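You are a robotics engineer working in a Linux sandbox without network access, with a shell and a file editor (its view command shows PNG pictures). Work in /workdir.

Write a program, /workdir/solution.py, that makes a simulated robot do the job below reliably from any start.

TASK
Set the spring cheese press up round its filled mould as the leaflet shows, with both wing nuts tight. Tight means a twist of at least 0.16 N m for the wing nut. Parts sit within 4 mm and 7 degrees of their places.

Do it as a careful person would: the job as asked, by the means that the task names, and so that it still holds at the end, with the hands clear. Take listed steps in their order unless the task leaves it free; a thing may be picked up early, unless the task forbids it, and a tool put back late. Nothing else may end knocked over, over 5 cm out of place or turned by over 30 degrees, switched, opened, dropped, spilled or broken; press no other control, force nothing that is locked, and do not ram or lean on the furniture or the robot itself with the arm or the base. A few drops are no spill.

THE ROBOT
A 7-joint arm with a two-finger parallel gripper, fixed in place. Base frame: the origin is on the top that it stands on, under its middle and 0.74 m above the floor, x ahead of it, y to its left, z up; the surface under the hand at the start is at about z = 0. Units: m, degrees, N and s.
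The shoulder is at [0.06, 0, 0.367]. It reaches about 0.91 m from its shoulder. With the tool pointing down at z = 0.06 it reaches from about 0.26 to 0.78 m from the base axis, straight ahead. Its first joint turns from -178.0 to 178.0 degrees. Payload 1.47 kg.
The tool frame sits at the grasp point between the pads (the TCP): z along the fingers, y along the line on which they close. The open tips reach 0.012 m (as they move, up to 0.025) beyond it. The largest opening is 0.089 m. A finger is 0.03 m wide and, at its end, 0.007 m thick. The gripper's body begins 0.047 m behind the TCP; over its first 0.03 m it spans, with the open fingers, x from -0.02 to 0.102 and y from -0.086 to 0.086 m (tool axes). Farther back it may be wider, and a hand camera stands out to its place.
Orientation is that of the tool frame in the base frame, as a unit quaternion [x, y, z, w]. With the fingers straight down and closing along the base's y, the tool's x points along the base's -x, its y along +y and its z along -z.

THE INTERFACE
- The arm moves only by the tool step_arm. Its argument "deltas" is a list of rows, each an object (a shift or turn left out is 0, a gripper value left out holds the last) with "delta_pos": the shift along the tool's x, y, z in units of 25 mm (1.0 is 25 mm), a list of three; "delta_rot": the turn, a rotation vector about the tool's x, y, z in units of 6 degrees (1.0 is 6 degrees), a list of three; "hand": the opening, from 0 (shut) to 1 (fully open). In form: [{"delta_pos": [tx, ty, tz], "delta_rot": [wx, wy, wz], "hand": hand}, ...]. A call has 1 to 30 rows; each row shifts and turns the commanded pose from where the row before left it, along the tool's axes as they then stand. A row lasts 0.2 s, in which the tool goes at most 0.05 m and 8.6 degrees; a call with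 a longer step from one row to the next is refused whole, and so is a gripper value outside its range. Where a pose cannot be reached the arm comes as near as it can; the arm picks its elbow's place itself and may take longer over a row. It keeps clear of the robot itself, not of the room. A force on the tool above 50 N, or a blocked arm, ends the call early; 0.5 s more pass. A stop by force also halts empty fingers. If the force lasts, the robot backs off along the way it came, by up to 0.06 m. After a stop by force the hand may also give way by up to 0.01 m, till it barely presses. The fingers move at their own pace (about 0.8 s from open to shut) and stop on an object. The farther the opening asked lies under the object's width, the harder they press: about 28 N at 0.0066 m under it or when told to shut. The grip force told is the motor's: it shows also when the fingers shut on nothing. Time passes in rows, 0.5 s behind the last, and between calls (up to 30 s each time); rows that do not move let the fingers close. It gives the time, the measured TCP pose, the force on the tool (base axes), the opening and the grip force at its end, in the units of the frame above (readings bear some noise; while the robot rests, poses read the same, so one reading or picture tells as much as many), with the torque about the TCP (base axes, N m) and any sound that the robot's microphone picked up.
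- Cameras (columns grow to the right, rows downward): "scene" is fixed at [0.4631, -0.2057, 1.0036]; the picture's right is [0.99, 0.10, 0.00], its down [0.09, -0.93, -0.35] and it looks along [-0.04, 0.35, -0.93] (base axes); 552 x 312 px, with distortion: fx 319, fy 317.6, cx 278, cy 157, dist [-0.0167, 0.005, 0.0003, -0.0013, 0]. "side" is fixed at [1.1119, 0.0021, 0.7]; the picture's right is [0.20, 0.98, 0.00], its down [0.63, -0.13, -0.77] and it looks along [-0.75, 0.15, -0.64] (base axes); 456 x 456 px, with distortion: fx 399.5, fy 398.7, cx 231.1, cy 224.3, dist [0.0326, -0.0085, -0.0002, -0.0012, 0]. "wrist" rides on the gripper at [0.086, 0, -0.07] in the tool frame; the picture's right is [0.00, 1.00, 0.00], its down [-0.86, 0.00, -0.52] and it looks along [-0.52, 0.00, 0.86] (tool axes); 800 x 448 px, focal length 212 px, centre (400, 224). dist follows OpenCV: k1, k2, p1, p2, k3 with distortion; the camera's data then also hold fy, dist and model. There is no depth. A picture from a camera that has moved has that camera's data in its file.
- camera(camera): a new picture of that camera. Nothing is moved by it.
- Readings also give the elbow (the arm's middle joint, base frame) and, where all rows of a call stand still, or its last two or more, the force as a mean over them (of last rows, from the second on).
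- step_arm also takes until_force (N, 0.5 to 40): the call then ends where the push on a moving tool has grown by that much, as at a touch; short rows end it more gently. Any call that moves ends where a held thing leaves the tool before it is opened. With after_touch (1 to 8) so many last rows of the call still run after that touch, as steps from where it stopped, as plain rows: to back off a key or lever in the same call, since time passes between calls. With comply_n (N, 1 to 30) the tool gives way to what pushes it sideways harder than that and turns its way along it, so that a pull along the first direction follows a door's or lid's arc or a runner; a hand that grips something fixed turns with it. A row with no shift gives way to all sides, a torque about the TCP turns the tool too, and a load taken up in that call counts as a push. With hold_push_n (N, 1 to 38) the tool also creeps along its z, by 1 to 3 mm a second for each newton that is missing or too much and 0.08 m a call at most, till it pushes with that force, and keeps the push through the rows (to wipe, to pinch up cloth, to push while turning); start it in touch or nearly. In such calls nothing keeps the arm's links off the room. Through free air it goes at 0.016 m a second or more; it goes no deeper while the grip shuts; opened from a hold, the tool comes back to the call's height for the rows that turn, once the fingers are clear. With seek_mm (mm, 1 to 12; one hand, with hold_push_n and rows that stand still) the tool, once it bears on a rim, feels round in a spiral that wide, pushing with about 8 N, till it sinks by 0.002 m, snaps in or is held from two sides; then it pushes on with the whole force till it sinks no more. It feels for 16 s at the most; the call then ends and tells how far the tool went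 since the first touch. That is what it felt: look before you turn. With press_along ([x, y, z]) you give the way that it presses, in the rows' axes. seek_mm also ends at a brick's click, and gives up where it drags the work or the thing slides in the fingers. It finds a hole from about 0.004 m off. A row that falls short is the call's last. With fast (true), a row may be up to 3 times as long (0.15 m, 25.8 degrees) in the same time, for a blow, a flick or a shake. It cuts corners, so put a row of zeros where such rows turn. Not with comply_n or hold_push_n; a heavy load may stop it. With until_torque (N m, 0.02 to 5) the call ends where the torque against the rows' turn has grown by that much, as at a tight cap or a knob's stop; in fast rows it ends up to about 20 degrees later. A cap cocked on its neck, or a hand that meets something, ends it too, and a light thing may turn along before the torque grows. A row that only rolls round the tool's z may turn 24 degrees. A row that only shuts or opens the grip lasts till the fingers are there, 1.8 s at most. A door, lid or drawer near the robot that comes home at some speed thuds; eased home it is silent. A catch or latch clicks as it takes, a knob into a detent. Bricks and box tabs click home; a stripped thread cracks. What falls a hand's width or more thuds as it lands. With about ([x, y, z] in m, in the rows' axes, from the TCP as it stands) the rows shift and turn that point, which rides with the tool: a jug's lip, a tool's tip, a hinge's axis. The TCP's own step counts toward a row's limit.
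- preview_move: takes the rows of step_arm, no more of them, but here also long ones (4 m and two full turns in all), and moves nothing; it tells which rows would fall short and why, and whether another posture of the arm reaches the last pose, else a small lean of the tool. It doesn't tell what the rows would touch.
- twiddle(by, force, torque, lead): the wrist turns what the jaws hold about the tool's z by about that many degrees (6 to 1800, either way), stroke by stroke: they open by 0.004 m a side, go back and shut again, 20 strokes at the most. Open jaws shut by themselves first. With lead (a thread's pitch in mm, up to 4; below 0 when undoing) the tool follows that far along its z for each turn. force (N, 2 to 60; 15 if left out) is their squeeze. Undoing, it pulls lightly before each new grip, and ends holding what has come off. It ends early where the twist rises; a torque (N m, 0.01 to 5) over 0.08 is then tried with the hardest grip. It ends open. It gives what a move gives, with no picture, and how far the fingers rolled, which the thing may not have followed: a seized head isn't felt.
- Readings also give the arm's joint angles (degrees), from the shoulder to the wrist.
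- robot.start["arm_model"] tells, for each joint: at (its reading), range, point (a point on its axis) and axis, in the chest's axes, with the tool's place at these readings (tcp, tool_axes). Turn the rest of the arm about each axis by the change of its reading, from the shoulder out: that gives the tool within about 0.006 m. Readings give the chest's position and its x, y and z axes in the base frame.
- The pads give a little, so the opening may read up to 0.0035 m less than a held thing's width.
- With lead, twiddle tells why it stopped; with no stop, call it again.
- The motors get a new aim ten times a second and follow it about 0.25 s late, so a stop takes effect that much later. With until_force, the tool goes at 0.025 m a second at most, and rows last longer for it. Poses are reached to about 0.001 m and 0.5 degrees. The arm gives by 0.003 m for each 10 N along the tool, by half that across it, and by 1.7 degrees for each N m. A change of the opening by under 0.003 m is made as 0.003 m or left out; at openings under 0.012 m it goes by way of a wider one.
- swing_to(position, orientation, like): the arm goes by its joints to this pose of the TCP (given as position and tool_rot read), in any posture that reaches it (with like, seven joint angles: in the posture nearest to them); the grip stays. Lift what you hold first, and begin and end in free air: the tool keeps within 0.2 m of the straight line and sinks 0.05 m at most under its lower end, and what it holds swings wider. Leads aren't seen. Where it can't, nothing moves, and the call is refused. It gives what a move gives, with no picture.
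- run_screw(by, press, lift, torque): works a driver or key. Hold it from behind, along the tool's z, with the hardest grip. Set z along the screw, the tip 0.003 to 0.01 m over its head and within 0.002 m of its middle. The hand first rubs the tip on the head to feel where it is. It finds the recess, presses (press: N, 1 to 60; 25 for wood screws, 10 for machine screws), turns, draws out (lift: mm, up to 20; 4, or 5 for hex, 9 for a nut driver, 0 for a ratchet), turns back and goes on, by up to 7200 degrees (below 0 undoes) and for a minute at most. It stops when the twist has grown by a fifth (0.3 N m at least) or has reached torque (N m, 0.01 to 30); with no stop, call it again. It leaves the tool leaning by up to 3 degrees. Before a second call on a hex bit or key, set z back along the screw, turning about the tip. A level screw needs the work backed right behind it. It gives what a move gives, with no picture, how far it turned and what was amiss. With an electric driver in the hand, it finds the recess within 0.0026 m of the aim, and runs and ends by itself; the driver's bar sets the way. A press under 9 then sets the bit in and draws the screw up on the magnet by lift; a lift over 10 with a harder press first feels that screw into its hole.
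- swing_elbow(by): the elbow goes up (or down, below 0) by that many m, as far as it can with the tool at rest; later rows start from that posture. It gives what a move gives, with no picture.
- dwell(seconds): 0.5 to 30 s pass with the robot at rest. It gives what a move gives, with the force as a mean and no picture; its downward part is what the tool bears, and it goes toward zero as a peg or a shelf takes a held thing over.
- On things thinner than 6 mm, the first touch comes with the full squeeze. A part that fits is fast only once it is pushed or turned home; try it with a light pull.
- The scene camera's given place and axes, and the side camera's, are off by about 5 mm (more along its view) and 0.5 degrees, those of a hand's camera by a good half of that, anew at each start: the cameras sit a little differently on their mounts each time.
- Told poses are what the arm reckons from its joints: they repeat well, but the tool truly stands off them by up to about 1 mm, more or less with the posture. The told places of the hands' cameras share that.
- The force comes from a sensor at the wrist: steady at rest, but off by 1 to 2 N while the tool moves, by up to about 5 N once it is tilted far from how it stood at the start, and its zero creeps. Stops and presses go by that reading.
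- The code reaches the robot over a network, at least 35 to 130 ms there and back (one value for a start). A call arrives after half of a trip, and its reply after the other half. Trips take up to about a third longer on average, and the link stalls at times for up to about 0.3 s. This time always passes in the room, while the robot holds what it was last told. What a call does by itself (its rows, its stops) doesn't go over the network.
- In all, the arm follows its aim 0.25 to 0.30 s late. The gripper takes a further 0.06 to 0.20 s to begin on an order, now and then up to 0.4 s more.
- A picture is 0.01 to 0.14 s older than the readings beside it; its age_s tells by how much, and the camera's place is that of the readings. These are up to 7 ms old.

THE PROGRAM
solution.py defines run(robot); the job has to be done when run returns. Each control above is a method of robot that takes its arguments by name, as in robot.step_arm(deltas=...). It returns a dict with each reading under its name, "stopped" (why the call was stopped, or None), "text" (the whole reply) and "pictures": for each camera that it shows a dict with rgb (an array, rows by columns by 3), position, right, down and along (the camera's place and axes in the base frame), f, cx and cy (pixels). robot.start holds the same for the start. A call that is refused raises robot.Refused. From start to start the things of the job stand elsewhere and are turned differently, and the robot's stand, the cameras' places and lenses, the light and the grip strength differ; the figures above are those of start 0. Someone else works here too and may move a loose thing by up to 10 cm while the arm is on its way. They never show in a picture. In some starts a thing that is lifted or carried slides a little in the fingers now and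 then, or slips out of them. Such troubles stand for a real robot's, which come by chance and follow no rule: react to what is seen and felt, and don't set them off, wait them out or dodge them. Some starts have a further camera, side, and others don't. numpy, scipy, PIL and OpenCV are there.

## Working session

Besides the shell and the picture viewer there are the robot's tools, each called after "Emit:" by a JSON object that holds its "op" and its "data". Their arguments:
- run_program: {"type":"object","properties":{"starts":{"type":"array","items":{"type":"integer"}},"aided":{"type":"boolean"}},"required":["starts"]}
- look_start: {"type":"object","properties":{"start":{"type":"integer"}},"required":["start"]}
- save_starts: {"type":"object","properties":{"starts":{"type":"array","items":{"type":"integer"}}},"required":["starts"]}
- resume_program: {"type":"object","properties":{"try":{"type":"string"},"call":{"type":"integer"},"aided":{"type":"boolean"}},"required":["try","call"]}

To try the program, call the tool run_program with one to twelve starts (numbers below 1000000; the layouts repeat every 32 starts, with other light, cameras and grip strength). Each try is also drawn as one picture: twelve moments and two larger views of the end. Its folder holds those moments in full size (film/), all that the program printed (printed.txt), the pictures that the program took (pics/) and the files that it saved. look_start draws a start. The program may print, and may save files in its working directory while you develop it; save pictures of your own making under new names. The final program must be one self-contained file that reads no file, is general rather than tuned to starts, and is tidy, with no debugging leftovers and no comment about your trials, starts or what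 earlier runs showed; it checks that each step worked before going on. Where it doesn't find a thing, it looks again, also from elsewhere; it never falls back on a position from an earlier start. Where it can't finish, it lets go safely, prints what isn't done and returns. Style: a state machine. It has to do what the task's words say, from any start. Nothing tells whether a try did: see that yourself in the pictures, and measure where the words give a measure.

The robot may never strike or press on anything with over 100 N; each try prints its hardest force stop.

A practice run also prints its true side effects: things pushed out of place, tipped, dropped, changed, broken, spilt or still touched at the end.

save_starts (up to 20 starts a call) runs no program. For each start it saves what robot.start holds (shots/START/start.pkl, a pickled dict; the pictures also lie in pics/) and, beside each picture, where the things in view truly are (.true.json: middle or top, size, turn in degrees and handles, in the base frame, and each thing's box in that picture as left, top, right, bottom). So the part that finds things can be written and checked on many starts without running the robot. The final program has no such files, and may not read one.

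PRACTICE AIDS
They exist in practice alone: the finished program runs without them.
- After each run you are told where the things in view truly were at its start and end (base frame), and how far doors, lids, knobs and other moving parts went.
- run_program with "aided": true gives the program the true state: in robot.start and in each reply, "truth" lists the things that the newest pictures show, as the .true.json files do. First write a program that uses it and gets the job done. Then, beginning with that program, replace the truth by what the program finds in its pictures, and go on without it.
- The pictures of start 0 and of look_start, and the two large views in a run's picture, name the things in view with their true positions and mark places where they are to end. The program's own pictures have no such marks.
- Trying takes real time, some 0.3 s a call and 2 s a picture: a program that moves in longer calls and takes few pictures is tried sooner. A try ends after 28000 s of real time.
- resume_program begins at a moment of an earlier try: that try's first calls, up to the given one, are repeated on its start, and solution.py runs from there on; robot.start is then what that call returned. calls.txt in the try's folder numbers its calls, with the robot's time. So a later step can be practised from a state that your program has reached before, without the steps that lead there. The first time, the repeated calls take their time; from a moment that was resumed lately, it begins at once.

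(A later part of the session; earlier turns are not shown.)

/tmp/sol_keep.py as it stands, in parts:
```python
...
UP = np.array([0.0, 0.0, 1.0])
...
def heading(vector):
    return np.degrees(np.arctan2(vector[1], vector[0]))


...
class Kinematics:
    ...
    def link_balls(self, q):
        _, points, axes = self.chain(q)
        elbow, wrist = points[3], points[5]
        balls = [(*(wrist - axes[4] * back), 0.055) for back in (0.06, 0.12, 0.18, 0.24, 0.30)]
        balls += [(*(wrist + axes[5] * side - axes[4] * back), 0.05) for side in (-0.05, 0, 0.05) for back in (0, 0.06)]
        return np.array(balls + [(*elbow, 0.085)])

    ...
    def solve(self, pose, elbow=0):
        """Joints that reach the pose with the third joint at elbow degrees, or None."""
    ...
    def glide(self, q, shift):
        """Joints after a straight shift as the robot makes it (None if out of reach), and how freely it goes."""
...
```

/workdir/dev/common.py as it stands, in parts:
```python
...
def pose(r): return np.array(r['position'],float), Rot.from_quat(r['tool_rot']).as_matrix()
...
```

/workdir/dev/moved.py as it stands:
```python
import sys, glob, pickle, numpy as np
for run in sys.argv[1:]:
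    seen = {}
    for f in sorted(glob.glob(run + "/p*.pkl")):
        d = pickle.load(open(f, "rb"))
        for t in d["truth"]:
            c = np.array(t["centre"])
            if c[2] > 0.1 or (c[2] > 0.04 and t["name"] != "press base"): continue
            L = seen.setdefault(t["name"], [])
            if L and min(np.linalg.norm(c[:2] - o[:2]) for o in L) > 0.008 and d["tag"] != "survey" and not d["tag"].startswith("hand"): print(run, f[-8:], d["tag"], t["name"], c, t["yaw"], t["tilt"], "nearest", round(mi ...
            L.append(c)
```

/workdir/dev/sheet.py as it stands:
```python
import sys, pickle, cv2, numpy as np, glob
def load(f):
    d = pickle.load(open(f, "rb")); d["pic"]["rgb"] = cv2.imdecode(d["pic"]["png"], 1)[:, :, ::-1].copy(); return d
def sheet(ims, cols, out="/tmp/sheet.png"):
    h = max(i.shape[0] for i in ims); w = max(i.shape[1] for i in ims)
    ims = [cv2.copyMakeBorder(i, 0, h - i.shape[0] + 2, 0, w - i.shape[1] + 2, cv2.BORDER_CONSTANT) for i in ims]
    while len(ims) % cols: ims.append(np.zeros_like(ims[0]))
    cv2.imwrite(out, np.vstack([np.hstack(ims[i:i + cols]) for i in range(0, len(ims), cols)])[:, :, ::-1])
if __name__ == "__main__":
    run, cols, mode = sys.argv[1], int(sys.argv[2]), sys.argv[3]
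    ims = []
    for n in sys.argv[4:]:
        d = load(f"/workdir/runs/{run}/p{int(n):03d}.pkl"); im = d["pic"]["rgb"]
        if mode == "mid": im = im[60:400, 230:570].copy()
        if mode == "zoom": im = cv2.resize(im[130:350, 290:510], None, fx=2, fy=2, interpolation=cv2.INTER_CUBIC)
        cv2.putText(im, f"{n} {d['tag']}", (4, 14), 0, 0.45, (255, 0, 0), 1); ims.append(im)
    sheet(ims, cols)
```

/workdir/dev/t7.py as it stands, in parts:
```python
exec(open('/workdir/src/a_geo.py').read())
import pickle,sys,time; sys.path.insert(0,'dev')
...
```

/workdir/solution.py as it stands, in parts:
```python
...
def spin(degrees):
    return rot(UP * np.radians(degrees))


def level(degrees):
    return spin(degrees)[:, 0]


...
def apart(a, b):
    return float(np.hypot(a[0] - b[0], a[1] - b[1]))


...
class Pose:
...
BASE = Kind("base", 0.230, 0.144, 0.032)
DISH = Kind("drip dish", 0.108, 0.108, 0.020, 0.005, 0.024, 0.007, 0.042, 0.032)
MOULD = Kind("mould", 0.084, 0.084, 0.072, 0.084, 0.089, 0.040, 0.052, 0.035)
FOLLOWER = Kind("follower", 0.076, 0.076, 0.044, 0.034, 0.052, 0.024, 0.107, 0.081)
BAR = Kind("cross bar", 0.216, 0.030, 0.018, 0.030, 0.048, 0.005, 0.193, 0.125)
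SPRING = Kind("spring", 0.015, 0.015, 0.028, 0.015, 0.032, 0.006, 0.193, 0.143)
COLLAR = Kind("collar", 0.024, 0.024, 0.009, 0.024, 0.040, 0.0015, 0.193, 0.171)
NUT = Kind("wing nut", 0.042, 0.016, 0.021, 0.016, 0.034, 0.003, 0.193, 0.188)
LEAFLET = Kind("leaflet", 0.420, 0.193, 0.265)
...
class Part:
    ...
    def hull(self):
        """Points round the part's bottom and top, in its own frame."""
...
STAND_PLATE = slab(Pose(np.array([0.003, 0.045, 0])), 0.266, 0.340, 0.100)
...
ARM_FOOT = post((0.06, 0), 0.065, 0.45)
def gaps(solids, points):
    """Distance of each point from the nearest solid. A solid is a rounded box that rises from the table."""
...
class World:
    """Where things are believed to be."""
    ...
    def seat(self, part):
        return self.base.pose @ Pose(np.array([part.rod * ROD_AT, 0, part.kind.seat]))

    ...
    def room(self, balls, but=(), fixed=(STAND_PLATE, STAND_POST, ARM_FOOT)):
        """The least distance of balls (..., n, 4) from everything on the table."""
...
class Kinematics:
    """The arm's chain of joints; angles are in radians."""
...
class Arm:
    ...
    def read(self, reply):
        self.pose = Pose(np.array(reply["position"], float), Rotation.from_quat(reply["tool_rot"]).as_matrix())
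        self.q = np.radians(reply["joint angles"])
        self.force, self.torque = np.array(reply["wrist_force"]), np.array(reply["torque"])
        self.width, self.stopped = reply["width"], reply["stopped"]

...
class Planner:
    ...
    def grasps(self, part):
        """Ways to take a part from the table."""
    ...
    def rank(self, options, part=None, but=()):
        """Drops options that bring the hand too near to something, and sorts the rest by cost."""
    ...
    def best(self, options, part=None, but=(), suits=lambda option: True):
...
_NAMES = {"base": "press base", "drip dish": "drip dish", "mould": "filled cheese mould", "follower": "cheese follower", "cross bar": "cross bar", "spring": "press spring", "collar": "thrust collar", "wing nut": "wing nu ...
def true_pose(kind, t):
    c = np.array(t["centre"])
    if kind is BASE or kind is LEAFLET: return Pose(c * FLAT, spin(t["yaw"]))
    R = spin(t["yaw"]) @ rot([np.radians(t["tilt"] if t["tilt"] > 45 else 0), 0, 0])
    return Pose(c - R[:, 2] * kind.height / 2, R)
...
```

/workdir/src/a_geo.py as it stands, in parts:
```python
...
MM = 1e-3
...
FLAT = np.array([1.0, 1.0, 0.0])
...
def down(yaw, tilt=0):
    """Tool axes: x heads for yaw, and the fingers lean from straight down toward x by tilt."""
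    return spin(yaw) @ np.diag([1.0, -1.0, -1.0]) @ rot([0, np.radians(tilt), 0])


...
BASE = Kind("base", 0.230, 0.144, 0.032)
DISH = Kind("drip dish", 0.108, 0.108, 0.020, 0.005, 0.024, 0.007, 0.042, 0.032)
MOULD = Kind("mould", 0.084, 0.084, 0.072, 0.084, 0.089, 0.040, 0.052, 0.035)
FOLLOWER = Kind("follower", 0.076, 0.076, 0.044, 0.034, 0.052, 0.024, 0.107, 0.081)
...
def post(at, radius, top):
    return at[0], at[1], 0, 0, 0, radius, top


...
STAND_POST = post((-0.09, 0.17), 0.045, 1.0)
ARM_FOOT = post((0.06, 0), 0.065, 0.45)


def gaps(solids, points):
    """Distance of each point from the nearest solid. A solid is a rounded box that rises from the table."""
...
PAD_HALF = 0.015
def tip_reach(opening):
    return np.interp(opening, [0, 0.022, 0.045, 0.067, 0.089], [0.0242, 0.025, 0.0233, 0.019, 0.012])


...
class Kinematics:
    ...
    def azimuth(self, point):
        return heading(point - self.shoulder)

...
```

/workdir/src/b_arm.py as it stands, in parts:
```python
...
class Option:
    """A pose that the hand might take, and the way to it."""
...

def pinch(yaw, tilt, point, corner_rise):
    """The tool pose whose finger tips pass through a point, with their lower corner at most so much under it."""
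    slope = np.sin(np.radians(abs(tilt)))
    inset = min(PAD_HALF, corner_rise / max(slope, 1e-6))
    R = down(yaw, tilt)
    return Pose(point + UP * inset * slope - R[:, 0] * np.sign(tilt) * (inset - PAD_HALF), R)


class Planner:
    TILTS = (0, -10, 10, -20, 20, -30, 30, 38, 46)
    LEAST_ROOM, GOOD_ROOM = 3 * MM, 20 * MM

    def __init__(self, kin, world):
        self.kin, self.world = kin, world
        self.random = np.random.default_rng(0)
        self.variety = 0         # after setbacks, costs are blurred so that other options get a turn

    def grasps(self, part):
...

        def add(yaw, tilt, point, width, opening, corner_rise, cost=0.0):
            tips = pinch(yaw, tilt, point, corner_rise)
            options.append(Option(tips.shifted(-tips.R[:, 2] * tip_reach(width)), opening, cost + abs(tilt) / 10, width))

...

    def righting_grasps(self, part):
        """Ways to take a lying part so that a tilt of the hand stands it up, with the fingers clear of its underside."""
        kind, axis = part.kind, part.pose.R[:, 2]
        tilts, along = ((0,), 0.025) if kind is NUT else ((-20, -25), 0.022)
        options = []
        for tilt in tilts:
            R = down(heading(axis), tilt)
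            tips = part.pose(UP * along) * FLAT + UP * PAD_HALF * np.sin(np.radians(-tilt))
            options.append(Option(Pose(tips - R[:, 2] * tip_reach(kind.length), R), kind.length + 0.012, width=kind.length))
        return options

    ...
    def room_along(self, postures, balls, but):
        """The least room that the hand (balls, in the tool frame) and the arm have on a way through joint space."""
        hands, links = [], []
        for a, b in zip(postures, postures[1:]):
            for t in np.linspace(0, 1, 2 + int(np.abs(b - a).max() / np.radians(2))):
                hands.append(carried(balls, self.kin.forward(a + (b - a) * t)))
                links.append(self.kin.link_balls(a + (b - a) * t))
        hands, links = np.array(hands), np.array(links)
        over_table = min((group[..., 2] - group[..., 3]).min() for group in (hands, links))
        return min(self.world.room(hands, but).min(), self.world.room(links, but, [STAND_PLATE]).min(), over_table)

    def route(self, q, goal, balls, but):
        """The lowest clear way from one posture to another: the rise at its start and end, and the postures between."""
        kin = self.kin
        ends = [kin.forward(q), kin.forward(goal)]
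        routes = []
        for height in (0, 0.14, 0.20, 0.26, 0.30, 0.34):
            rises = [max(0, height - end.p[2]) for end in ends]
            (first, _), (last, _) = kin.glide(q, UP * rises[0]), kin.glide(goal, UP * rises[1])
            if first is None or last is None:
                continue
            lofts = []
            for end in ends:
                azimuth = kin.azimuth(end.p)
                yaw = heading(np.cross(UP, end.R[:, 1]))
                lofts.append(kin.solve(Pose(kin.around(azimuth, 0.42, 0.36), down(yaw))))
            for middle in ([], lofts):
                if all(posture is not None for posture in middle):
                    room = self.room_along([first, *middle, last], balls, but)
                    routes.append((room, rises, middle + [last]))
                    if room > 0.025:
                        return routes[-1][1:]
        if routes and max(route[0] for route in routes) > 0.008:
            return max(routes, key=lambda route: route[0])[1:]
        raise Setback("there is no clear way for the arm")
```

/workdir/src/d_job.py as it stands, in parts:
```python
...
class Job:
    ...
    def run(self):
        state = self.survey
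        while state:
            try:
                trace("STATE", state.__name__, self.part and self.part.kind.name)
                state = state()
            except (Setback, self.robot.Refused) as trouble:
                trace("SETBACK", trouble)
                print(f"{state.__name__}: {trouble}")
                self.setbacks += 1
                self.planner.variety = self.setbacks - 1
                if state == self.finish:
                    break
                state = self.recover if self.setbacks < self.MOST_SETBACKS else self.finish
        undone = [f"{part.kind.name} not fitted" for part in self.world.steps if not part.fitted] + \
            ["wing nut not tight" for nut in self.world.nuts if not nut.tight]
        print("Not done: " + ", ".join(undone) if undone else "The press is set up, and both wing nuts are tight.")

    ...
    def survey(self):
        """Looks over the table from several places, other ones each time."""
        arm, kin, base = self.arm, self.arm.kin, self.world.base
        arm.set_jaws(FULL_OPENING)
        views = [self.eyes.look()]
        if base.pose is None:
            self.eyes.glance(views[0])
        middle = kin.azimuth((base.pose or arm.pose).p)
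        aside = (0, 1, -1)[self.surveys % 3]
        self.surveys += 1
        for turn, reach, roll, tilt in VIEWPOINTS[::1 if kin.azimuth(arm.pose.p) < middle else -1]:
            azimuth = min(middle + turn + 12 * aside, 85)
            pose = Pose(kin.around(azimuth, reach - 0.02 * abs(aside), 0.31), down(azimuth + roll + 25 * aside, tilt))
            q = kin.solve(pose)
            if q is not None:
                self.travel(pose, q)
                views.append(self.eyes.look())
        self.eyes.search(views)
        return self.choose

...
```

```bash
cd /workdir; python3 dev/moved.py runs/018_start* runs/016_start* | grep -v "stand_up\|relocate" | cut -c6-150; echo; grep -B4 -E "SETBACK the jaws" runs/018_start5/log.txt | cut -c1-170; grep -B3 "SETBACK the mould has" runs/018_start5/log.txt | cut -c1-220; grep "TRUE mould" runs/018_start5/log.txt | tr '\n' ' '; grep -B5 "SETBACK the hand did" runs/018_start5/log.txt | cut -c1-220; echo; grep -B3 -E "SETBACK (the hand|it found)" runs/018_start12/log.txt | cut -c1-200; grep -h HAND runs/018_start*/log.txt runs/016_start*/log.txt| awk -F'[][]' '{split($2,a," "); split($3,b," "); if (a[1]^2+a[2]^2+a[3]^2>6 || b[4]>2) print}' | cut -c8- | tr '\n' '|'; grep -h LOWER runs/018_start*/log.txt | awk '$2>0' | wc -l
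```

```text
018_start12 p001.pkl survey None press spring [-0.013  0.393  0.014] 32.0 0 nearest 0.14
018_start12 p001.pkl survey None thrust collar [0.264 0.275 0.005] 152.0 0 nearest 0.088
018_start12 p001.pkl survey None wing nut [0.    0.598 0.008] -142.0 90 nearest 0.152
018_start12 p019.pkl survey follower cheese follower [0.128 0.287 0.022] 118.0 0 nearest 0.011
018_start12 p045.pkl survey spring press spring [0.059 0.501 0.014] 35.0 0 nearest 0.13
018_start12 p080.pkl pick wing nut wing nut [-0.072  0.568  0.008] -130.0 90 nearest 0.078
018_start2 p001.pkl survey None press spring [0.409 0.35  0.014] -90.0 0 nearest 0.312
018_start2 p001.pkl survey None thrust collar [0.573 0.007 0.005] 178.0 0 nearest 0.11
018_start2 p001.pkl survey None wing nut [0.48  0.321 0.008] -96.0 90 nearest 0.385
018_start21 p001.pkl survey None press spring [ 0.2   -0.484  0.014] 145.0 0 nearest 0.089
018_start21 p001.pkl survey None thrust collar [ 0.044 -0.558  0.005] -154.0 0 nearest 0.378
018_start21 p001.pkl survey None wing nut [ 0.413 -0.349  0.008] 70.0 90 nearest 0.222
018_start3 p001.pkl survey None press spring [0.635 0.229 0.014] -3.0 0 nearest 0.088
018_start3 p001.pkl survey None thrust collar [0.336 0.252 0.005] -93.0 0 nearest 0.263
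018_start3 p001.pkl survey None wing nut [0.642 0.037 0.008] -167.0 90 nearest 0.244
018_start5 p001.pkl survey None press spring [ 0.63  -0.321  0.014] 46.0 0 nearest 0.067
018_start5 p001.pkl survey None thrust collar [ 0.701 -0.331  0.005] -68.0 0 nearest 0.12
018_start5 p001.pkl survey None wing nut [ 0.535 -0.244  0.008] -9.0 90 nearest 0.244
018_start5 p008.pkl pick drip dish drip dish [ 0.386 -0.199  0.01 ] -87.0 0 nearest 0.071
018_start5 p032.pkl survey mould filled cheese mould [0.238 0.193 0.036] -130.0 0 nearest 0.013
018_start5 p078.pkl survey wing nut wing nut [ 0.386 -0.34   0.008] -49.0 90 nearest 0.054
018_start7 p001.pkl survey None press spring [ 0.57  -0.055  0.014] 35.0 0 nearest 0.399
018_start7 p001.pkl survey None thrust collar [0.61  0.119 0.005] -6.0 0 nearest 0.075
018_start7 p001.pkl survey None wing nut [0.696 0.126 0.008] 128.0 90 nearest 0.078
018_start8 p001.pkl survey None press spring [0.578 0.116 0.014] -2.0 0 nearest 0.332
018_start8 p001.pkl survey None thrust collar [0.588 0.27  0.005] 124.0 0 nearest 0.336
018_start8 p001.pkl survey None wing nut [0.665 0.117 0.008] -155.0 90 nearest 0.111
018_start9 p001.pkl survey None press spring [ 0.503 -0.177  0.014] -17.0 0 nearest 0.073
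018_start9 p001.pkl survey None thrust collar [ 0.401 -0.251  0.005] 79.0 0 nearest 0.209
018_start9 p001.pkl survey None wing nut [ 0.438 -0.29   0.008] -33.0 90 nearest 0.091
018_start9 p013.pkl pick mould filled cheese mould [0.191 0.002 0.036] -156.0 0 nearest 0.065
016_start1 p001.pkl survey None press spring [ 0.394 -0.577  0.014] -168.0 0 nearest 0.341
016_start1 p001.pkl survey None thrust collar [ 0.409 -0.519  0.005] 71.0 0 nearest 0.316
016_start1 p001.pkl survey None wing nut [ 0.223 -0.585  0.008] -13.0 90 nearest 0.345
016_start1 p049.pkl survey wing nut wing nut [ 0.014 -0.549  0.008] -47.0 90 nearest 0.212
016_start10 p001.pkl survey None press spring [0.445 0.347 0.014] -13.0 0 nearest 0.4
016_start10 p001.pkl survey None thrust collar [0.653 0.074 0.005] -38.0 0 nearest 0.155
016_start10 p001.pkl survey None wing nut [ 0.586 -0.068  0.008] 90.0 90 nearest 0.39
016_start12 p001.pkl survey None press spring [-0.013  0.393  0.014] 32.0 0 nearest 0.14
016_start12 p001.pkl survey None thrust collar [0.264 0.275 0.005] 152.0 0 nearest 0.088
016_start12 p001.pkl survey None wing nut [0.    0.598 0.008] -142.0 90 nearest 0.152
016_start12 p008.pkl pick drip dish drip dish [0.062 0.791 0.01 ] -91.0 0 nearest 0.078
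016_start21 p001.pkl survey None press spring [ 0.2   -0.484  0.014] 145.0 0 nearest 0.089
016_start21 p001.pkl survey None thrust collar [ 0.044 -0.558  0.005] -154.0 0 nearest 0.378
016_start21 p001.pkl survey None wing nut [ 0.413 -0.349  0.008] 70.0 90 nearest 0.222
016_start21 p029.pkl survey spring press spring [ 0.021 -0.418  0.014] -53.0 0 nearest 0.151
016_start5 p001.pkl survey None press spring [ 0.63  -0.321  0.014] 46.0 0 nearest 0.067
016_start5 p001.pkl survey None thrust collar [ 0.701 -0.331  0.005] -68.0 0 nearest 0.12
016_start5 p001.pkl survey None wing nut [ 0.535 -0.244  0.008] -9.0 90 nearest 0.244
016_start6 p001.pkl survey None press spring [ 0.631 -0.466  0.014] 62.0 0 nearest 0.208
016_start6 p001.pkl survey None thrust collar [ 0.645 -0.409  0.005] 83.0 0 nearest 0.121
016_start6 p001.pkl survey None wing nut [ 0.406 -0.322  0.008] -151.0 90 nearest 0.053

  TRUE drip dish ([0.386, -0.199, 0.01], -87.0, 0)
  37.8 follow p [ 0.4385 -0.199   0.031 ] e [ 0.   0.  -0.4] [ 0.2 -0.   0.2] F [-0.1 -0.1  0. ] T [ 0.02 -0.01  0.  ] w 0.024 [-27  31   0 135   2  14  61]   [('until_fo
  38.9 set_jaws p [ 0.4386 -0.1989  0.0314] e [0.1 0.1 0. ] [0.3 0.3 0.2] F [0.4 0.5 1.1] T [ 0.02  0.13 -0.05] w 0.0113 [-27  31  -1 135   2  14  61]   
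  40.1 set_jaws p [ 0.4384 -0.1988  0.0312] e [-0.1  0.2 -0.2] [-0.  -0.2  0.2] F [-0.2 -0.1  0.2] T [ 0.03 -0.04  0.  ] w 0.0235 [-27  31  -1 136   2  14  61]   
SETBACK the jaws missed the drip dish
--
  TRUE drip dish ([0.389, -0.198, 0.01], -88.0, 0)
  69.9 follow p [ 0.4422 -0.1978  0.0311] e [ 0.7  0.2 -0.3] [ 0.   0.2 -0.2] F [ 0.1 -0.1  0. ] T [0.03 0.   0.  ] w 0.0235 [-26  31  -1 135   1  14  62]   [('until_forc
  71.1 set_jaws p [ 0.4415 -0.1986  0.0315] e [ 0.  -0.6  0.1] [ 0.   0.5 -0.2] F [0.6 0.4 1. ] T [ 0.03  0.14 -0.05] w 0.0113 [-26  31  -1 135   1  15  62]   
  72.3 set_jaws p [ 0.4416 -0.1977  0.0314] e [0.1 0.3 0. ] [-0.3  0.  -0.2] F [0.1 0.  0.1] T [ 0.    0.   -0.01] w 0.0235 [-26  31  -1 135   1  14  62]   
SETBACK the jaws missed the drip dish
  136.9 follow p [0.2414 0.181  0.0809] e [-0.3 -0.7 -0.1] [ 0.   0.1 -0.2] F [ 0.4 -0.4 -4.5] T [ 0.07  0.05 -0.02] w 0.0833 [ 44   4   1 163   0  22   0]   
STATE carry mould
  138.4 follow p [0.2417 0.1818 0.1404] e [0. 0. 0.] [0. 0. 0.] F [ 0.2 -0.6 -0.5] T [ 0.07  0.02 -0.03] w 0.0715 [ 44 -11   1 163   0  38   0] stopped in row 2: the held thing left the tool; the commanded pose is   
SETBACK the mould has slipped
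  TRUE mould ([0.24, 0.18, 0.036], -127.0, 0)   TRUE mould ([0.24, 0.18, 0.036], -127.0, 0)   TRUE mould ([0.238, 0.193, 0.036], -130.0, 0)   TRUE mould ([0.238, 0.193, 0.036], -130.0, 0)   TRUE mould ([0.47, -0.055, 0.071], -175.0, 0) STATE stand_up wing nut
  423.6 follow p [ 0.4017 -0.3989  0.1406] e [0.  0.2 0.6] [0.1 0.  0.1] F [-0.1  0.1 -0.5] T [ 0.01 -0.01 -0.03] w 0.0413 [-50  26   1 115  -1  39  81]   
  428.3 swing p [ 0.4166 -0.3764  0.1392] e [-0.3  0.  -0.8] [ 0.1  0.1 -0.3] F [-2.7  1.2 -1. ] T [-0.1  -0.24  0.13] w 0.0413 [-51  48  -1 143 -11 -75  -1]   
  429.1 follow p [ 0.4171 -0.3768  0.1331] e [ 0.2 -0.4  0.1] [ 0.1  0.  -0.2] F [-2.9  1.4 -1. ] T [-0.11 -0.25  0.12] w 0.0413 [-51  49  -1 142 -11 -76  -2]   
  430.3 follow p [ 0.4167 -0.3766  0.0578] e [0. 0. 0.] [0. 0. 0.] F [-2.7  1.2 -0.8] T [-0.1  -0.25  0.12] w 0.0295 [-51  65  -1 132 -11 -81  -2] stopped in row 3: the held thing left the tool; the commanded pose is   
SETBACK the hand did not get there

  161.4 follow p [0.066  0.5307 0.0292] e [ 0.  -0.3 -0.2] [0.1 0.1 0.3] F [-0.4  0.   0. ] T [-0.02 -0.07  0.01] w 0.0461 [ 87  42   2 112  -2  26  -1]   [('until_force', 8)]
  162.6 set_jaws p [0.066  0.5307 0.0292] e [ 0.  -0.3 -0.2] [0.1 0.1 0.3] F [-0.1  0.3  0.3] T [ 0.14 -0.01  0.  ] w 0.0299 [ 87  42   2 112  -2  26  -1]   
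  163.8 follow p [0.0664 0.5307 0.054 ] e [0. 0. 0.] [0. 0. 0.] F [-0.1  0.  -0.1] T [-0.01 -0.02  0.01] w 0.018 [ 87  38   2 113  -2  29  -1] stopped in row 2: the held thing left the tool; the comma
SETBACK the hand did not get there
--
STATE carry spring
  230.4 follow p [-0.118   0.3012  0.1406] e [ 0.   0.2 -0.5] [-0.1  0.   0.2] F [-0.3  0.   0.2] T [-0.01 -0.03  0.02] w 0.0148 [ 28  41  87 149 -61  48  14]   
  231.7 swing p [-0.0603  0.3054  0.1122] e [-0.   0.5 -0.2] [-0.1 -0.   0. ] F [-1.7  0.2 -1.2] T [-0.08 -0.28  0.05] w 0.0148 [ 59  24  58 140 -41  55  -1]   
SETBACK it found no way there; nothing moved
--
  235.8 follow p [-0.0604  0.3051  0.2641] e [-0.3  0.1  1.1] [ 0.1 -0.1  0.1] F [-0.4  0.5 -1. ] T [-0.09 -0.11  0.  ] w 0.0148 [ 13  24 112 134 -30  79  -8]   
STATE carry spring
  237.4 swing p [-0.0614  0.3076  0.2207] e [ 0.1 -0.2 -0.6] [ 0.1 -0.1  0.2] F [-0.5  0.2 -1. ] T [-0.1  -0.13  0.02] w 0.0148 [ 45  12  75 130 -20  75 -18]   
SETBACK it found no way there; nothing moved
drip dish [-1.4  2.1  2.5] yaw 0 tilt 1 0|drip dish [2.  2.5 0.6] yaw 0 tilt 1 0|cross bar [-0.3  0.1  3.9] yaw 0 tilt 0 0|drip dish [-1.7 -2.4  1.1] yaw 0 tilt 1 0|cross bar [1.9 0.9 4.4] yaw 0 tilt 0 0|drip dish [ 2.8 -0.3 -1.7] yaw 2 tilt 1 0|drip dish [ 2.3  1.8 -3.7] yaw -4 tilt 2 0|mould [-0.7 -0.2  4.6] yaw 2 tilt 2 0|drip dish [ 2.2  2.2 -1.9] yaw -2 tilt 2 0|mould [0.7 1.2 3.6] yaw -3 tilt 0 0|follower [ 0.7 -0.8  2.7] yaw -1 tilt 0 0|drip dish [-2.6 -0.7 -0.5] yaw -2 tilt 0 0|cross bar [ 0.8 -0.7  6.6] yaw 0 tilt 0 0|drip dish [ 2.3  1.6 -0.4] yaw -1 tilt 0 0|drip dish [-1.5  2.9 -0.2] yaw 2 tilt 1 0|6
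```

```bash
cd /workdir; grep -h -A12 "STATE pick drip dish" runs/01[4568]_start*/log.txt | grep set_jaws | awk '{for(i=1;i<=NF;i++) if($i=="w" && $(i+1)<0.02) printf "%s ", $(i+1)}'; echo; cat > dev/layouts.py <<'E'
import sys, pickle, json, glob; sys.path.insert(0, "/workdir")
from solution import *
import solution as S
def layout(s):
    st = pickle.load(open(f"/workdir/shots/{s}/start.pkl", "rb")); T = []
    def add(ts):
        for t in ts:
            if not any(o["name"] == t["name"] and (apart(o["centre"], t["centre"]) < 0.01 or t["name"] == "cheese press leaflet") for o in T): T.append(t)
    for f in glob.glob(f"/workdir/shots/{s}/pics/*.true.json"):
        j = json.load(open(f)); add(j if isinstance(j, list) else j.get("things", j))
    for f in glob.glob(f"/workdir/runs/0*_start{s}/p00[1-6].pkl"):
        add([t for t in pickle.load(open(f, "rb")).get("truth", []) if t["name"] == "cheese press leaflet"])
    w = World()
    for kind in (BASE, LEAFLET, DISH, MOULD, FOLLOWER, BAR, SPRING, COLLAR, NUT):
        for p, t in zip([p for p in [w.base, w.leaflet] + w.steps if p.kind is kind], [t for t in T if t["name"] == S._NAMES[kind.name]]): p.pose = true_pose(kind, t)
    return st, w, T
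E
cat > dev/mc.py <<'E'
exec(open("/workdir/dev/layouts.py").read())
import collections, time
rng = np.random.default_rng(1); res = collections.Counter(); t0 = time.time()
for s in range(32):
    st, w, T = layout(s); kin = Kinematics(st); pl = Planner(kin, w)
    for i, part in enumerate(w.steps):
        if part.pose is None: continue
        home = part.pose
        for k in range(6 if i < 4 else 2):
            for _ in range(50):
                part.pose = Pose(home.p + level(rng.uniform(0, 360)) * rng.uniform(0.05, 0.09), spin(rng.uniform(-15, 15)) @ home.R)
                pts = part.pose(part.hull()); pts = np.c_[pts, np.zeros(len(pts))]
                if w.room(pts, [part], fixed=(STAND_PLATE, ARM_FOOT)) > 0.01: break
            ok = pl.best(pl.grasps(part), part) is not None
            res[part.kind.name, ok] += 1
            if not ok: print(s, part.kind.name, part.pose.p.round(3), "r", round(apart(part.pose.p, kin.shoulder), 3), "room", round(w.room(pts, [part], fixed=[(9,9,0,0,0,0,0)]), 3), "plate", round(gaps([STAND_PLATE], pts[:, :3]).min(), 3), "options", len(pl.rank(pl.grasps(part), part)))
        part.pose = w.seat(part); part.fitted = True
print(sorted(res.items()), time.time() - t0)
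E
python3 dev/mc.py
```

```text
0.0049 0.0048 0.0048 0.0047 0.0043 0.0048 0.0048 0.0049 0.0047 0.0048 0.0051 0.0113 0.0113 0.0043 0.0051 0.0048 0.0047 
1 follower [ 0.459 -0.757  0.   ] r 0.856 room 0.128 plate 0.673 options 205
1 follower [ 0.479 -0.743  0.   ] r 0.853 room 0.113 plate 0.67 options 198
1 follower [ 0.441 -0.786  0.   ] r 0.873 room 0.158 plate 0.69 options 211
1 follower [ 0.375 -0.778  0.   ] r 0.839 room 0.157 plate 0.657 options 216
4 cross bar [0.322 0.084 0.   ] r 0.275 room 0.014 plate 0.079 options 0
6 follower [ 0.895 -0.375  0.   ] r 0.916 room 0.135 plate 0.762 options 211
6 follower [ 0.912 -0.313  0.   ] r 0.908 room 0.105 plate 0.761 options 184
6 follower [ 0.888 -0.293  0.   ] r 0.879 room 0.073 plate 0.733 options 170
7 spring [0.657 0.394 0.   ] r 0.715 room 0.024 plate 0.543 options 16
9 spring [ 0.422 -0.203  0.   ] r 0.415 room 0.011 plate 0.289 options 0
12 cross bar [0.053 0.61  0.   ] r 0.61 room 0.017 plate 0.286 options 4
17 follower [0.79  0.378 0.   ] r 0.822 room 0.022 plate 0.636 options 195
17 follower [0.816 0.355 0.   ] r 0.835 room 0.055 plate 0.657 options 210
17 spring [0.936 0.242 0.   ] r 0.909 room 0.213 plate 0.793 options 216
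19 follower [0.389 0.769 0.   ] r 0.837 room 0.142 plate 0.571 options 216
20 cross bar [ 0.226 -0.111  0.   ] r 0.2 room 0.015 plate 0.011 options 11
20 cross bar [ 0.137 -0.188  0.   ] r 0.203 room 0.063 plate 0.047 options 2
20 cross bar [ 0.132 -0.151  0.   ] r 0.167 room 0.11 plate 0.011 options 0
25 follower [0.853 0.324 0.   ] r 0.857 room 0.155 plate 0.688 options 216
25 cross bar [0.457 0.105 0.   ] r 0.41 room 0.018 plate 0.212 options 0
27 collar [ 0.428 -0.757  0.001] r 0.842 room 0.189 plate 0.685 options 216
28 follower [0.858 0.391 0.   ] r 0.889 room 0.127 plate 0.705 options 216
28 follower [0.847 0.403 0.   ] r 0.884 room 0.114 plate 0.698 options 216
29 spring [0.437 0.183 0.   ] r 0.419 room 0.01 plate 0.293 options 0
31 cross bar [0.496 0.308 0.   ] r 0.534 room 0.012 plate 0.279 options 0
[(('collar', False), 1), (('collar', True), 127), (('cross bar', False), 7), (('cross bar', True), 185), (('drip dish', True), 192), (('follower', False), 13), (('follower', True), 179), (('mould', True), 192), (('spring', False), 4), (('spring', True), 124), (('wing nut', True), 128)] 460.3975715637207
```

```bash
cd /workdir; cat > dev/t9.py <<'E'
exec(open("/workdir/dev/layouts.py").read())
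st, w, T = layout(9); kin = Kinematics(st); pl = Planner(kin, w)
w.steps[0].pose = w.seat(w.steps[0]); part = w.steps[1]; part.pose = Pose(np.array([0.191, 0.002, 0]))
Planner.TILTS = (0, -10, 10, -20, 20, -30, 30, -40, 38, 46, -50, 55)
G = pl.grasps(part); R = pl.rank(G, part); print(len(G), len(R))
for o in R[:60]:
    yaw = heading(np.cross(UP, o.pose.R[:, 1])); tilt = np.degrees(np.arcsin(o.pose.R[2, 0]))
    out = []
    for e in (0, 60, -60, 90, -90):
        q = kin.solve(o.pose, e)
        if q is None: out.append(None); continue
        L = kin.link_balls(q); a, fr = kin.glide(q, UP * 0.1); a2, fr2 = kin.glide(q, UP * 0.03)
        out.append((int(np.degrees(q[3])), round(w.room(L, fixed=[STAND_PLATE]) * 1e3), round(fr, 3), round(fr2, 3)))
    print(round(yaw), round(tilt), round(o.cost, 1), out)
print(np.degrees(kin.limits).round())
E
python3 dev/t9.py | sed 's/np.float64//g'
```

```text
288 6
15 -10 2.3 [None, None, None, None, None]
0 -10 2.4 [None, None, None, None, None]
0 0 3.7 [None, None, None, None, None]
30 -10 3.7 [None, None, None, None, None]
15 0 4.1 [None, None, None, None, None]
-135 55 9.2 [None, None, (146, 30, (0.134), (0.142)), None, None]
[[-175.  175.]
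 [-116.  118.]
 [-175.  175.]
 [  -3.  181.]
 [-175.  175.]
 [ -95.  178.]
 [-175.  175.]]
```

```bash
cd /workdir; grep -n -E "PIC|SETBACK" runs/018_start5/log.txt | sed -n 7,32p | tr '\n' ' '; python3 dev/sheet.py 018_start5 4 mid 9 10 18 26
```

```text
20:  PIC 7  23:  PIC 8  31:  PIC 9  34:  PIC 10  39:SETBACK the jaws missed the drip dish 45:  PIC 11  47:  PIC 12  49:  PIC 13  51:  PIC 14  53:  PIC 15  55:  PIC 16  64:  PIC 17  67:  PIC 18  72:SETBACK the jaws missed the drip dish 78:  PIC 19  80:  PIC 20  82:  PIC 21  84:  PIC 22  86:  PIC 23  88:  PIC 24  95:  PIC 25  98:  PIC 26  107:  PIC 27  111:  PIC 28  124:  PIC 29  132:  PIC 30  
```

View /tmp/sheet.png

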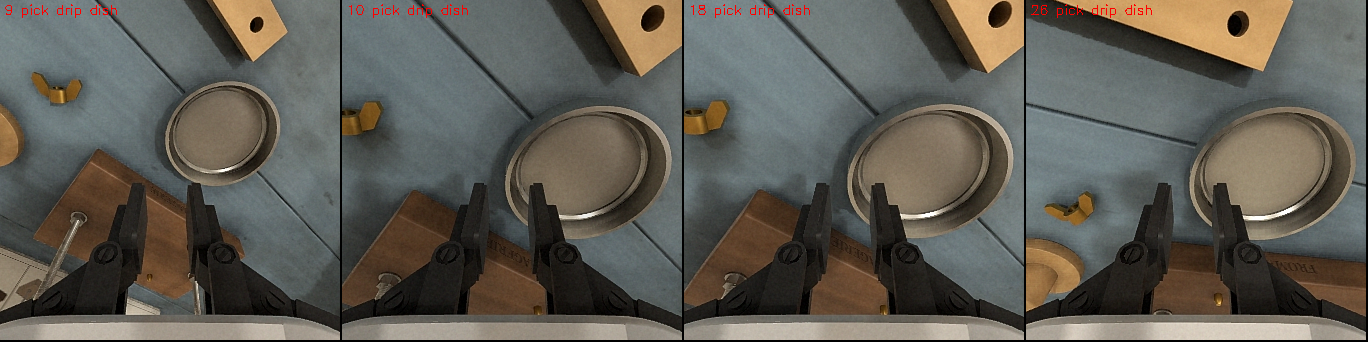

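```bash
cd /workdir; python3 - <<'E'
p='/workdir/src/a_geo.py'; s=open(p).read()
s=s.replace('0.005, 0.024, 0.007, 0.042, 0.032)','0.005, 0.024, 0.009, 0.042, 0.032)').replace('0.084, 0.089, 0.040, 0.052, 0.035)','0.084, 0.089, 0.040, 0.041, 0.035)')
open(p,'w').write(s)
p='/workdir/src/b_arm.py'; s=open(p).read()
s=s.replace("TILTS = (0, -10, 10, -20, 20, -30, 30, 38, 46)","TILTS = (0, -10, 10, -20, 20, -30, 30, 38, -40, 46, -50, 55)")
old=s[s.index("def pinch("):s.index("class Planner")]
s=s.replace(old,'''def pinch(yaw, tilt, point, width, most_rise):
    """The tool pose for a grip over a point, with the lowest corner of the finger tips at the point's height.

    Tilted tips slope up from that corner; over the point they are no more than most_rise higher."""
    slope = np.sin(np.radians(abs(tilt)))
    inset = min(PAD_HALF, most_rise / max(slope, 1e-6))
    R = down(yaw, tilt)
    return Pose(point + UP * inset * slope + R[:, 0] * np.sign(tilt) * (PAD_HALF - inset) - R[:, 2] * tip_reach(width), R)


''')
old=s[s.index("        def add(yaw, tilt"):s.index("    def righting_grasps")]
s=s.replace(old,'''        def add(yaw, tilt, point, width, opening, most_rise, cost=0.0):
            options.append(Option(pinch(yaw, tilt, point, width, most_rise), opening, cost + abs(tilt) / 10, width))
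            if opening > width + 0.012:
                options.append(Option(options[-1].pose, width + 0.009, options[-1].cost + 2, width))

        for tilt in self.TILTS:
            if not part.upright:
                axis = heading(pose.R[:, 2])
                for yaw in (axis, axis + 180):
                    add(yaw, tilt, pose(UP * 0.016) * FLAT, kind.length, kind.length + 0.016, 2 * MM)
                    add(yaw + 90, tilt, part.middle * FLAT, kind.height, kind.height + 0.018, 6 * MM, 1 + abs(tilt) / 10)
                continue
            for yaw in range(0, 360, 15) if kind.is_round else (pose.yaw, pose.yaw + 180):
                places = [(0, 0)]
                if kind is DISH:
                    places = [(side * (DISH.width / 2 - 1.5 * MM) * level(yaw + 90), 0) for side in (-1, 1)]
                if kind is BAR:
                    places = [(along * pose.R[:, 0], abs(along) / 0.015) for along in (0, -0.03, 0.03, -0.055, 0.055)]
                for aside, cost in places:
                    add(yaw, tilt, pose.p + UP * kind.tips_at + aside, kind.held_width, kind.opening, min(5 * MM, kind.height / 4), cost)
        return options

''')
s=s.replace('''            if min(self.world.room(links, fixed=[STAND_PLATE]), (links[:, 2] - links[:, 3]).min()) < 0.012 or \\
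                    (gaps([STAND_POST], links[:, :3]) - links[:, 3]).min() < -0.015:
                continue
''','''            if min(self.world.room(links, fixed=LINK_OBSTACLES), (links[:, 2] - links[:, 3]).min()) < 0.012:
                continue
''')
s=s.replace("self.world.room(links, but, [STAND_PLATE]).min()","self.world.room(links, but, LINK_OBSTACLES).min()")
s=s.replace('''                azimuth = kin.azimuth(end.p)
''','''                azimuth = min(kin.azimuth(end.p), LAST_AZIMUTH)
''')
open(p,'w').write(s)
p='/workdir/src/a_geo.py'; s=open(p).read()
s=s.replace('''ARM_FOOT = post((0.06, 0), 0.065, 0.45)
''','''ARM_FOOT = post((0.06, 0), 0.065, 0.45)
LINK_OBSTACLES = (STAND_PLATE, post((-0.09, 0.17), 0.005, 1.0))    # the robot itself gives the post its berth
LAST_AZIMUTH = 85         # the forearm is clear of the post up to here
''')
open(p,'w').write(s)
p='/workdir/src/d_job.py'; s=open(p).read()
s=s.replace("12 * aside, 85)","12 * aside, LAST_AZIMUTH)").replace("self.planner.variety = self.setbacks - 1","self.planner.variety = self.setbacks / 2")
open(p,'w').write(s)
E
python3 - <<'E'
import pickle
for s in range(0,32):
    P=pickle.load(open(f'/workdir/shots/{s}/start.pkl','rb'))['pictures']; w=P['wrist']
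    print(s, list(P), w['rgb'].shape[:2], w['f'], w['cx'], w['cy'], w.get('dist'), P['scene']['rgb'].shape[:2], end=' | ') if s<8 else None
    assert w.get('dist') is None, s
print(P['scene'].keys())
E
grep -n "CAM_" dev/core.py | head -3; python3 -c "
import pickle; d=pickle.load(open('/workdir/dev/mounts.pkl','rb')); import numpy as np; np.set_printoptions(precision=2,suppress=True)
for k in d: print(k, d[k][:3]*1e3, np.degrees(d[k][3:]))"
```

```text
0 ['scene', 'wrist', 'side'] (448, 800) 212.0 400.0 224.0 None (312, 552) | 1 ['scene', 'wrist', 'side'] (448, 800) 212.0 400.0 224.0 None (312, 552) | 2 ['scene', 'wrist', 'side'] (448, 800) 212.0 400.0 224.0 None (312, 552) | 3 ['scene', 'wrist', 'side'] (448, 800) 212.0 400.0 224.0 None (312, 552) | 4 ['scene', 'wrist', 'side'] (448, 800) 212.0 400.0 224.0 None (312, 552) | 5 ['scene', 'wrist', 'side'] (448, 800) 212.0 400.0 224.0 None (312, 552) | 6 ['scene', 'wrist', 'side'] (448, 800) 212.0 400.0 224.0 None (312, 552) | 7 ['scene', 'wrist', 'side'] (448, 800) 212.0 400.0 224.0 None (312, 552) | dict_keys(['position', 'right', 'down', 'along', 'f', 'cx', 'cy', 'fy', 'dist', 'model', 'age_s', 'rgb'])
41:CAM_P=np.array([0.086,0,-0.07]); _a=np.radians(31)
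42:CAM_R=np.array([[0,1,0],[-np.cos(_a),0,-np.sin(_a)],[-np.sin(_a),0,np.cos(_a)]]).T
0 [-1.29  3.47 -2.51] [-0.29  0.24 -0.  ]
1 [-3.75  3.08  2.08] [-0.07  0.03 -0.08]
2 [ 0.63  1.56 -0.  ] [ 0.07  0.19 -0.13]
3 [-0.59  0.83 -7.09] [ 0.21  0.1  -0.17]
4 [ 2.25 -0.33 -1.18] [ 0.12 -0.11 -0.13]
5 [ 0.18  2.16 -3.89] [-0.22  0.04  0.02]
6 [ 0.66 -4.04 -1.14] [ 0.18 -0.03  0.14]
7 [ 2.    0.46 -0.92] [0.1  0.36 0.18]
8 [ 5.   -0.9  -4.91] [-0.22  0.03  0.2 ]
9 [ 1.25 -1.09  2.23] [0.15 0.13 0.02]
10 [ 1.36  0.2  -0.85] [-0.45  0.42  0.36]
11 [-1.84 -1.92  3.55] [0.07 0.06 0.05]
```

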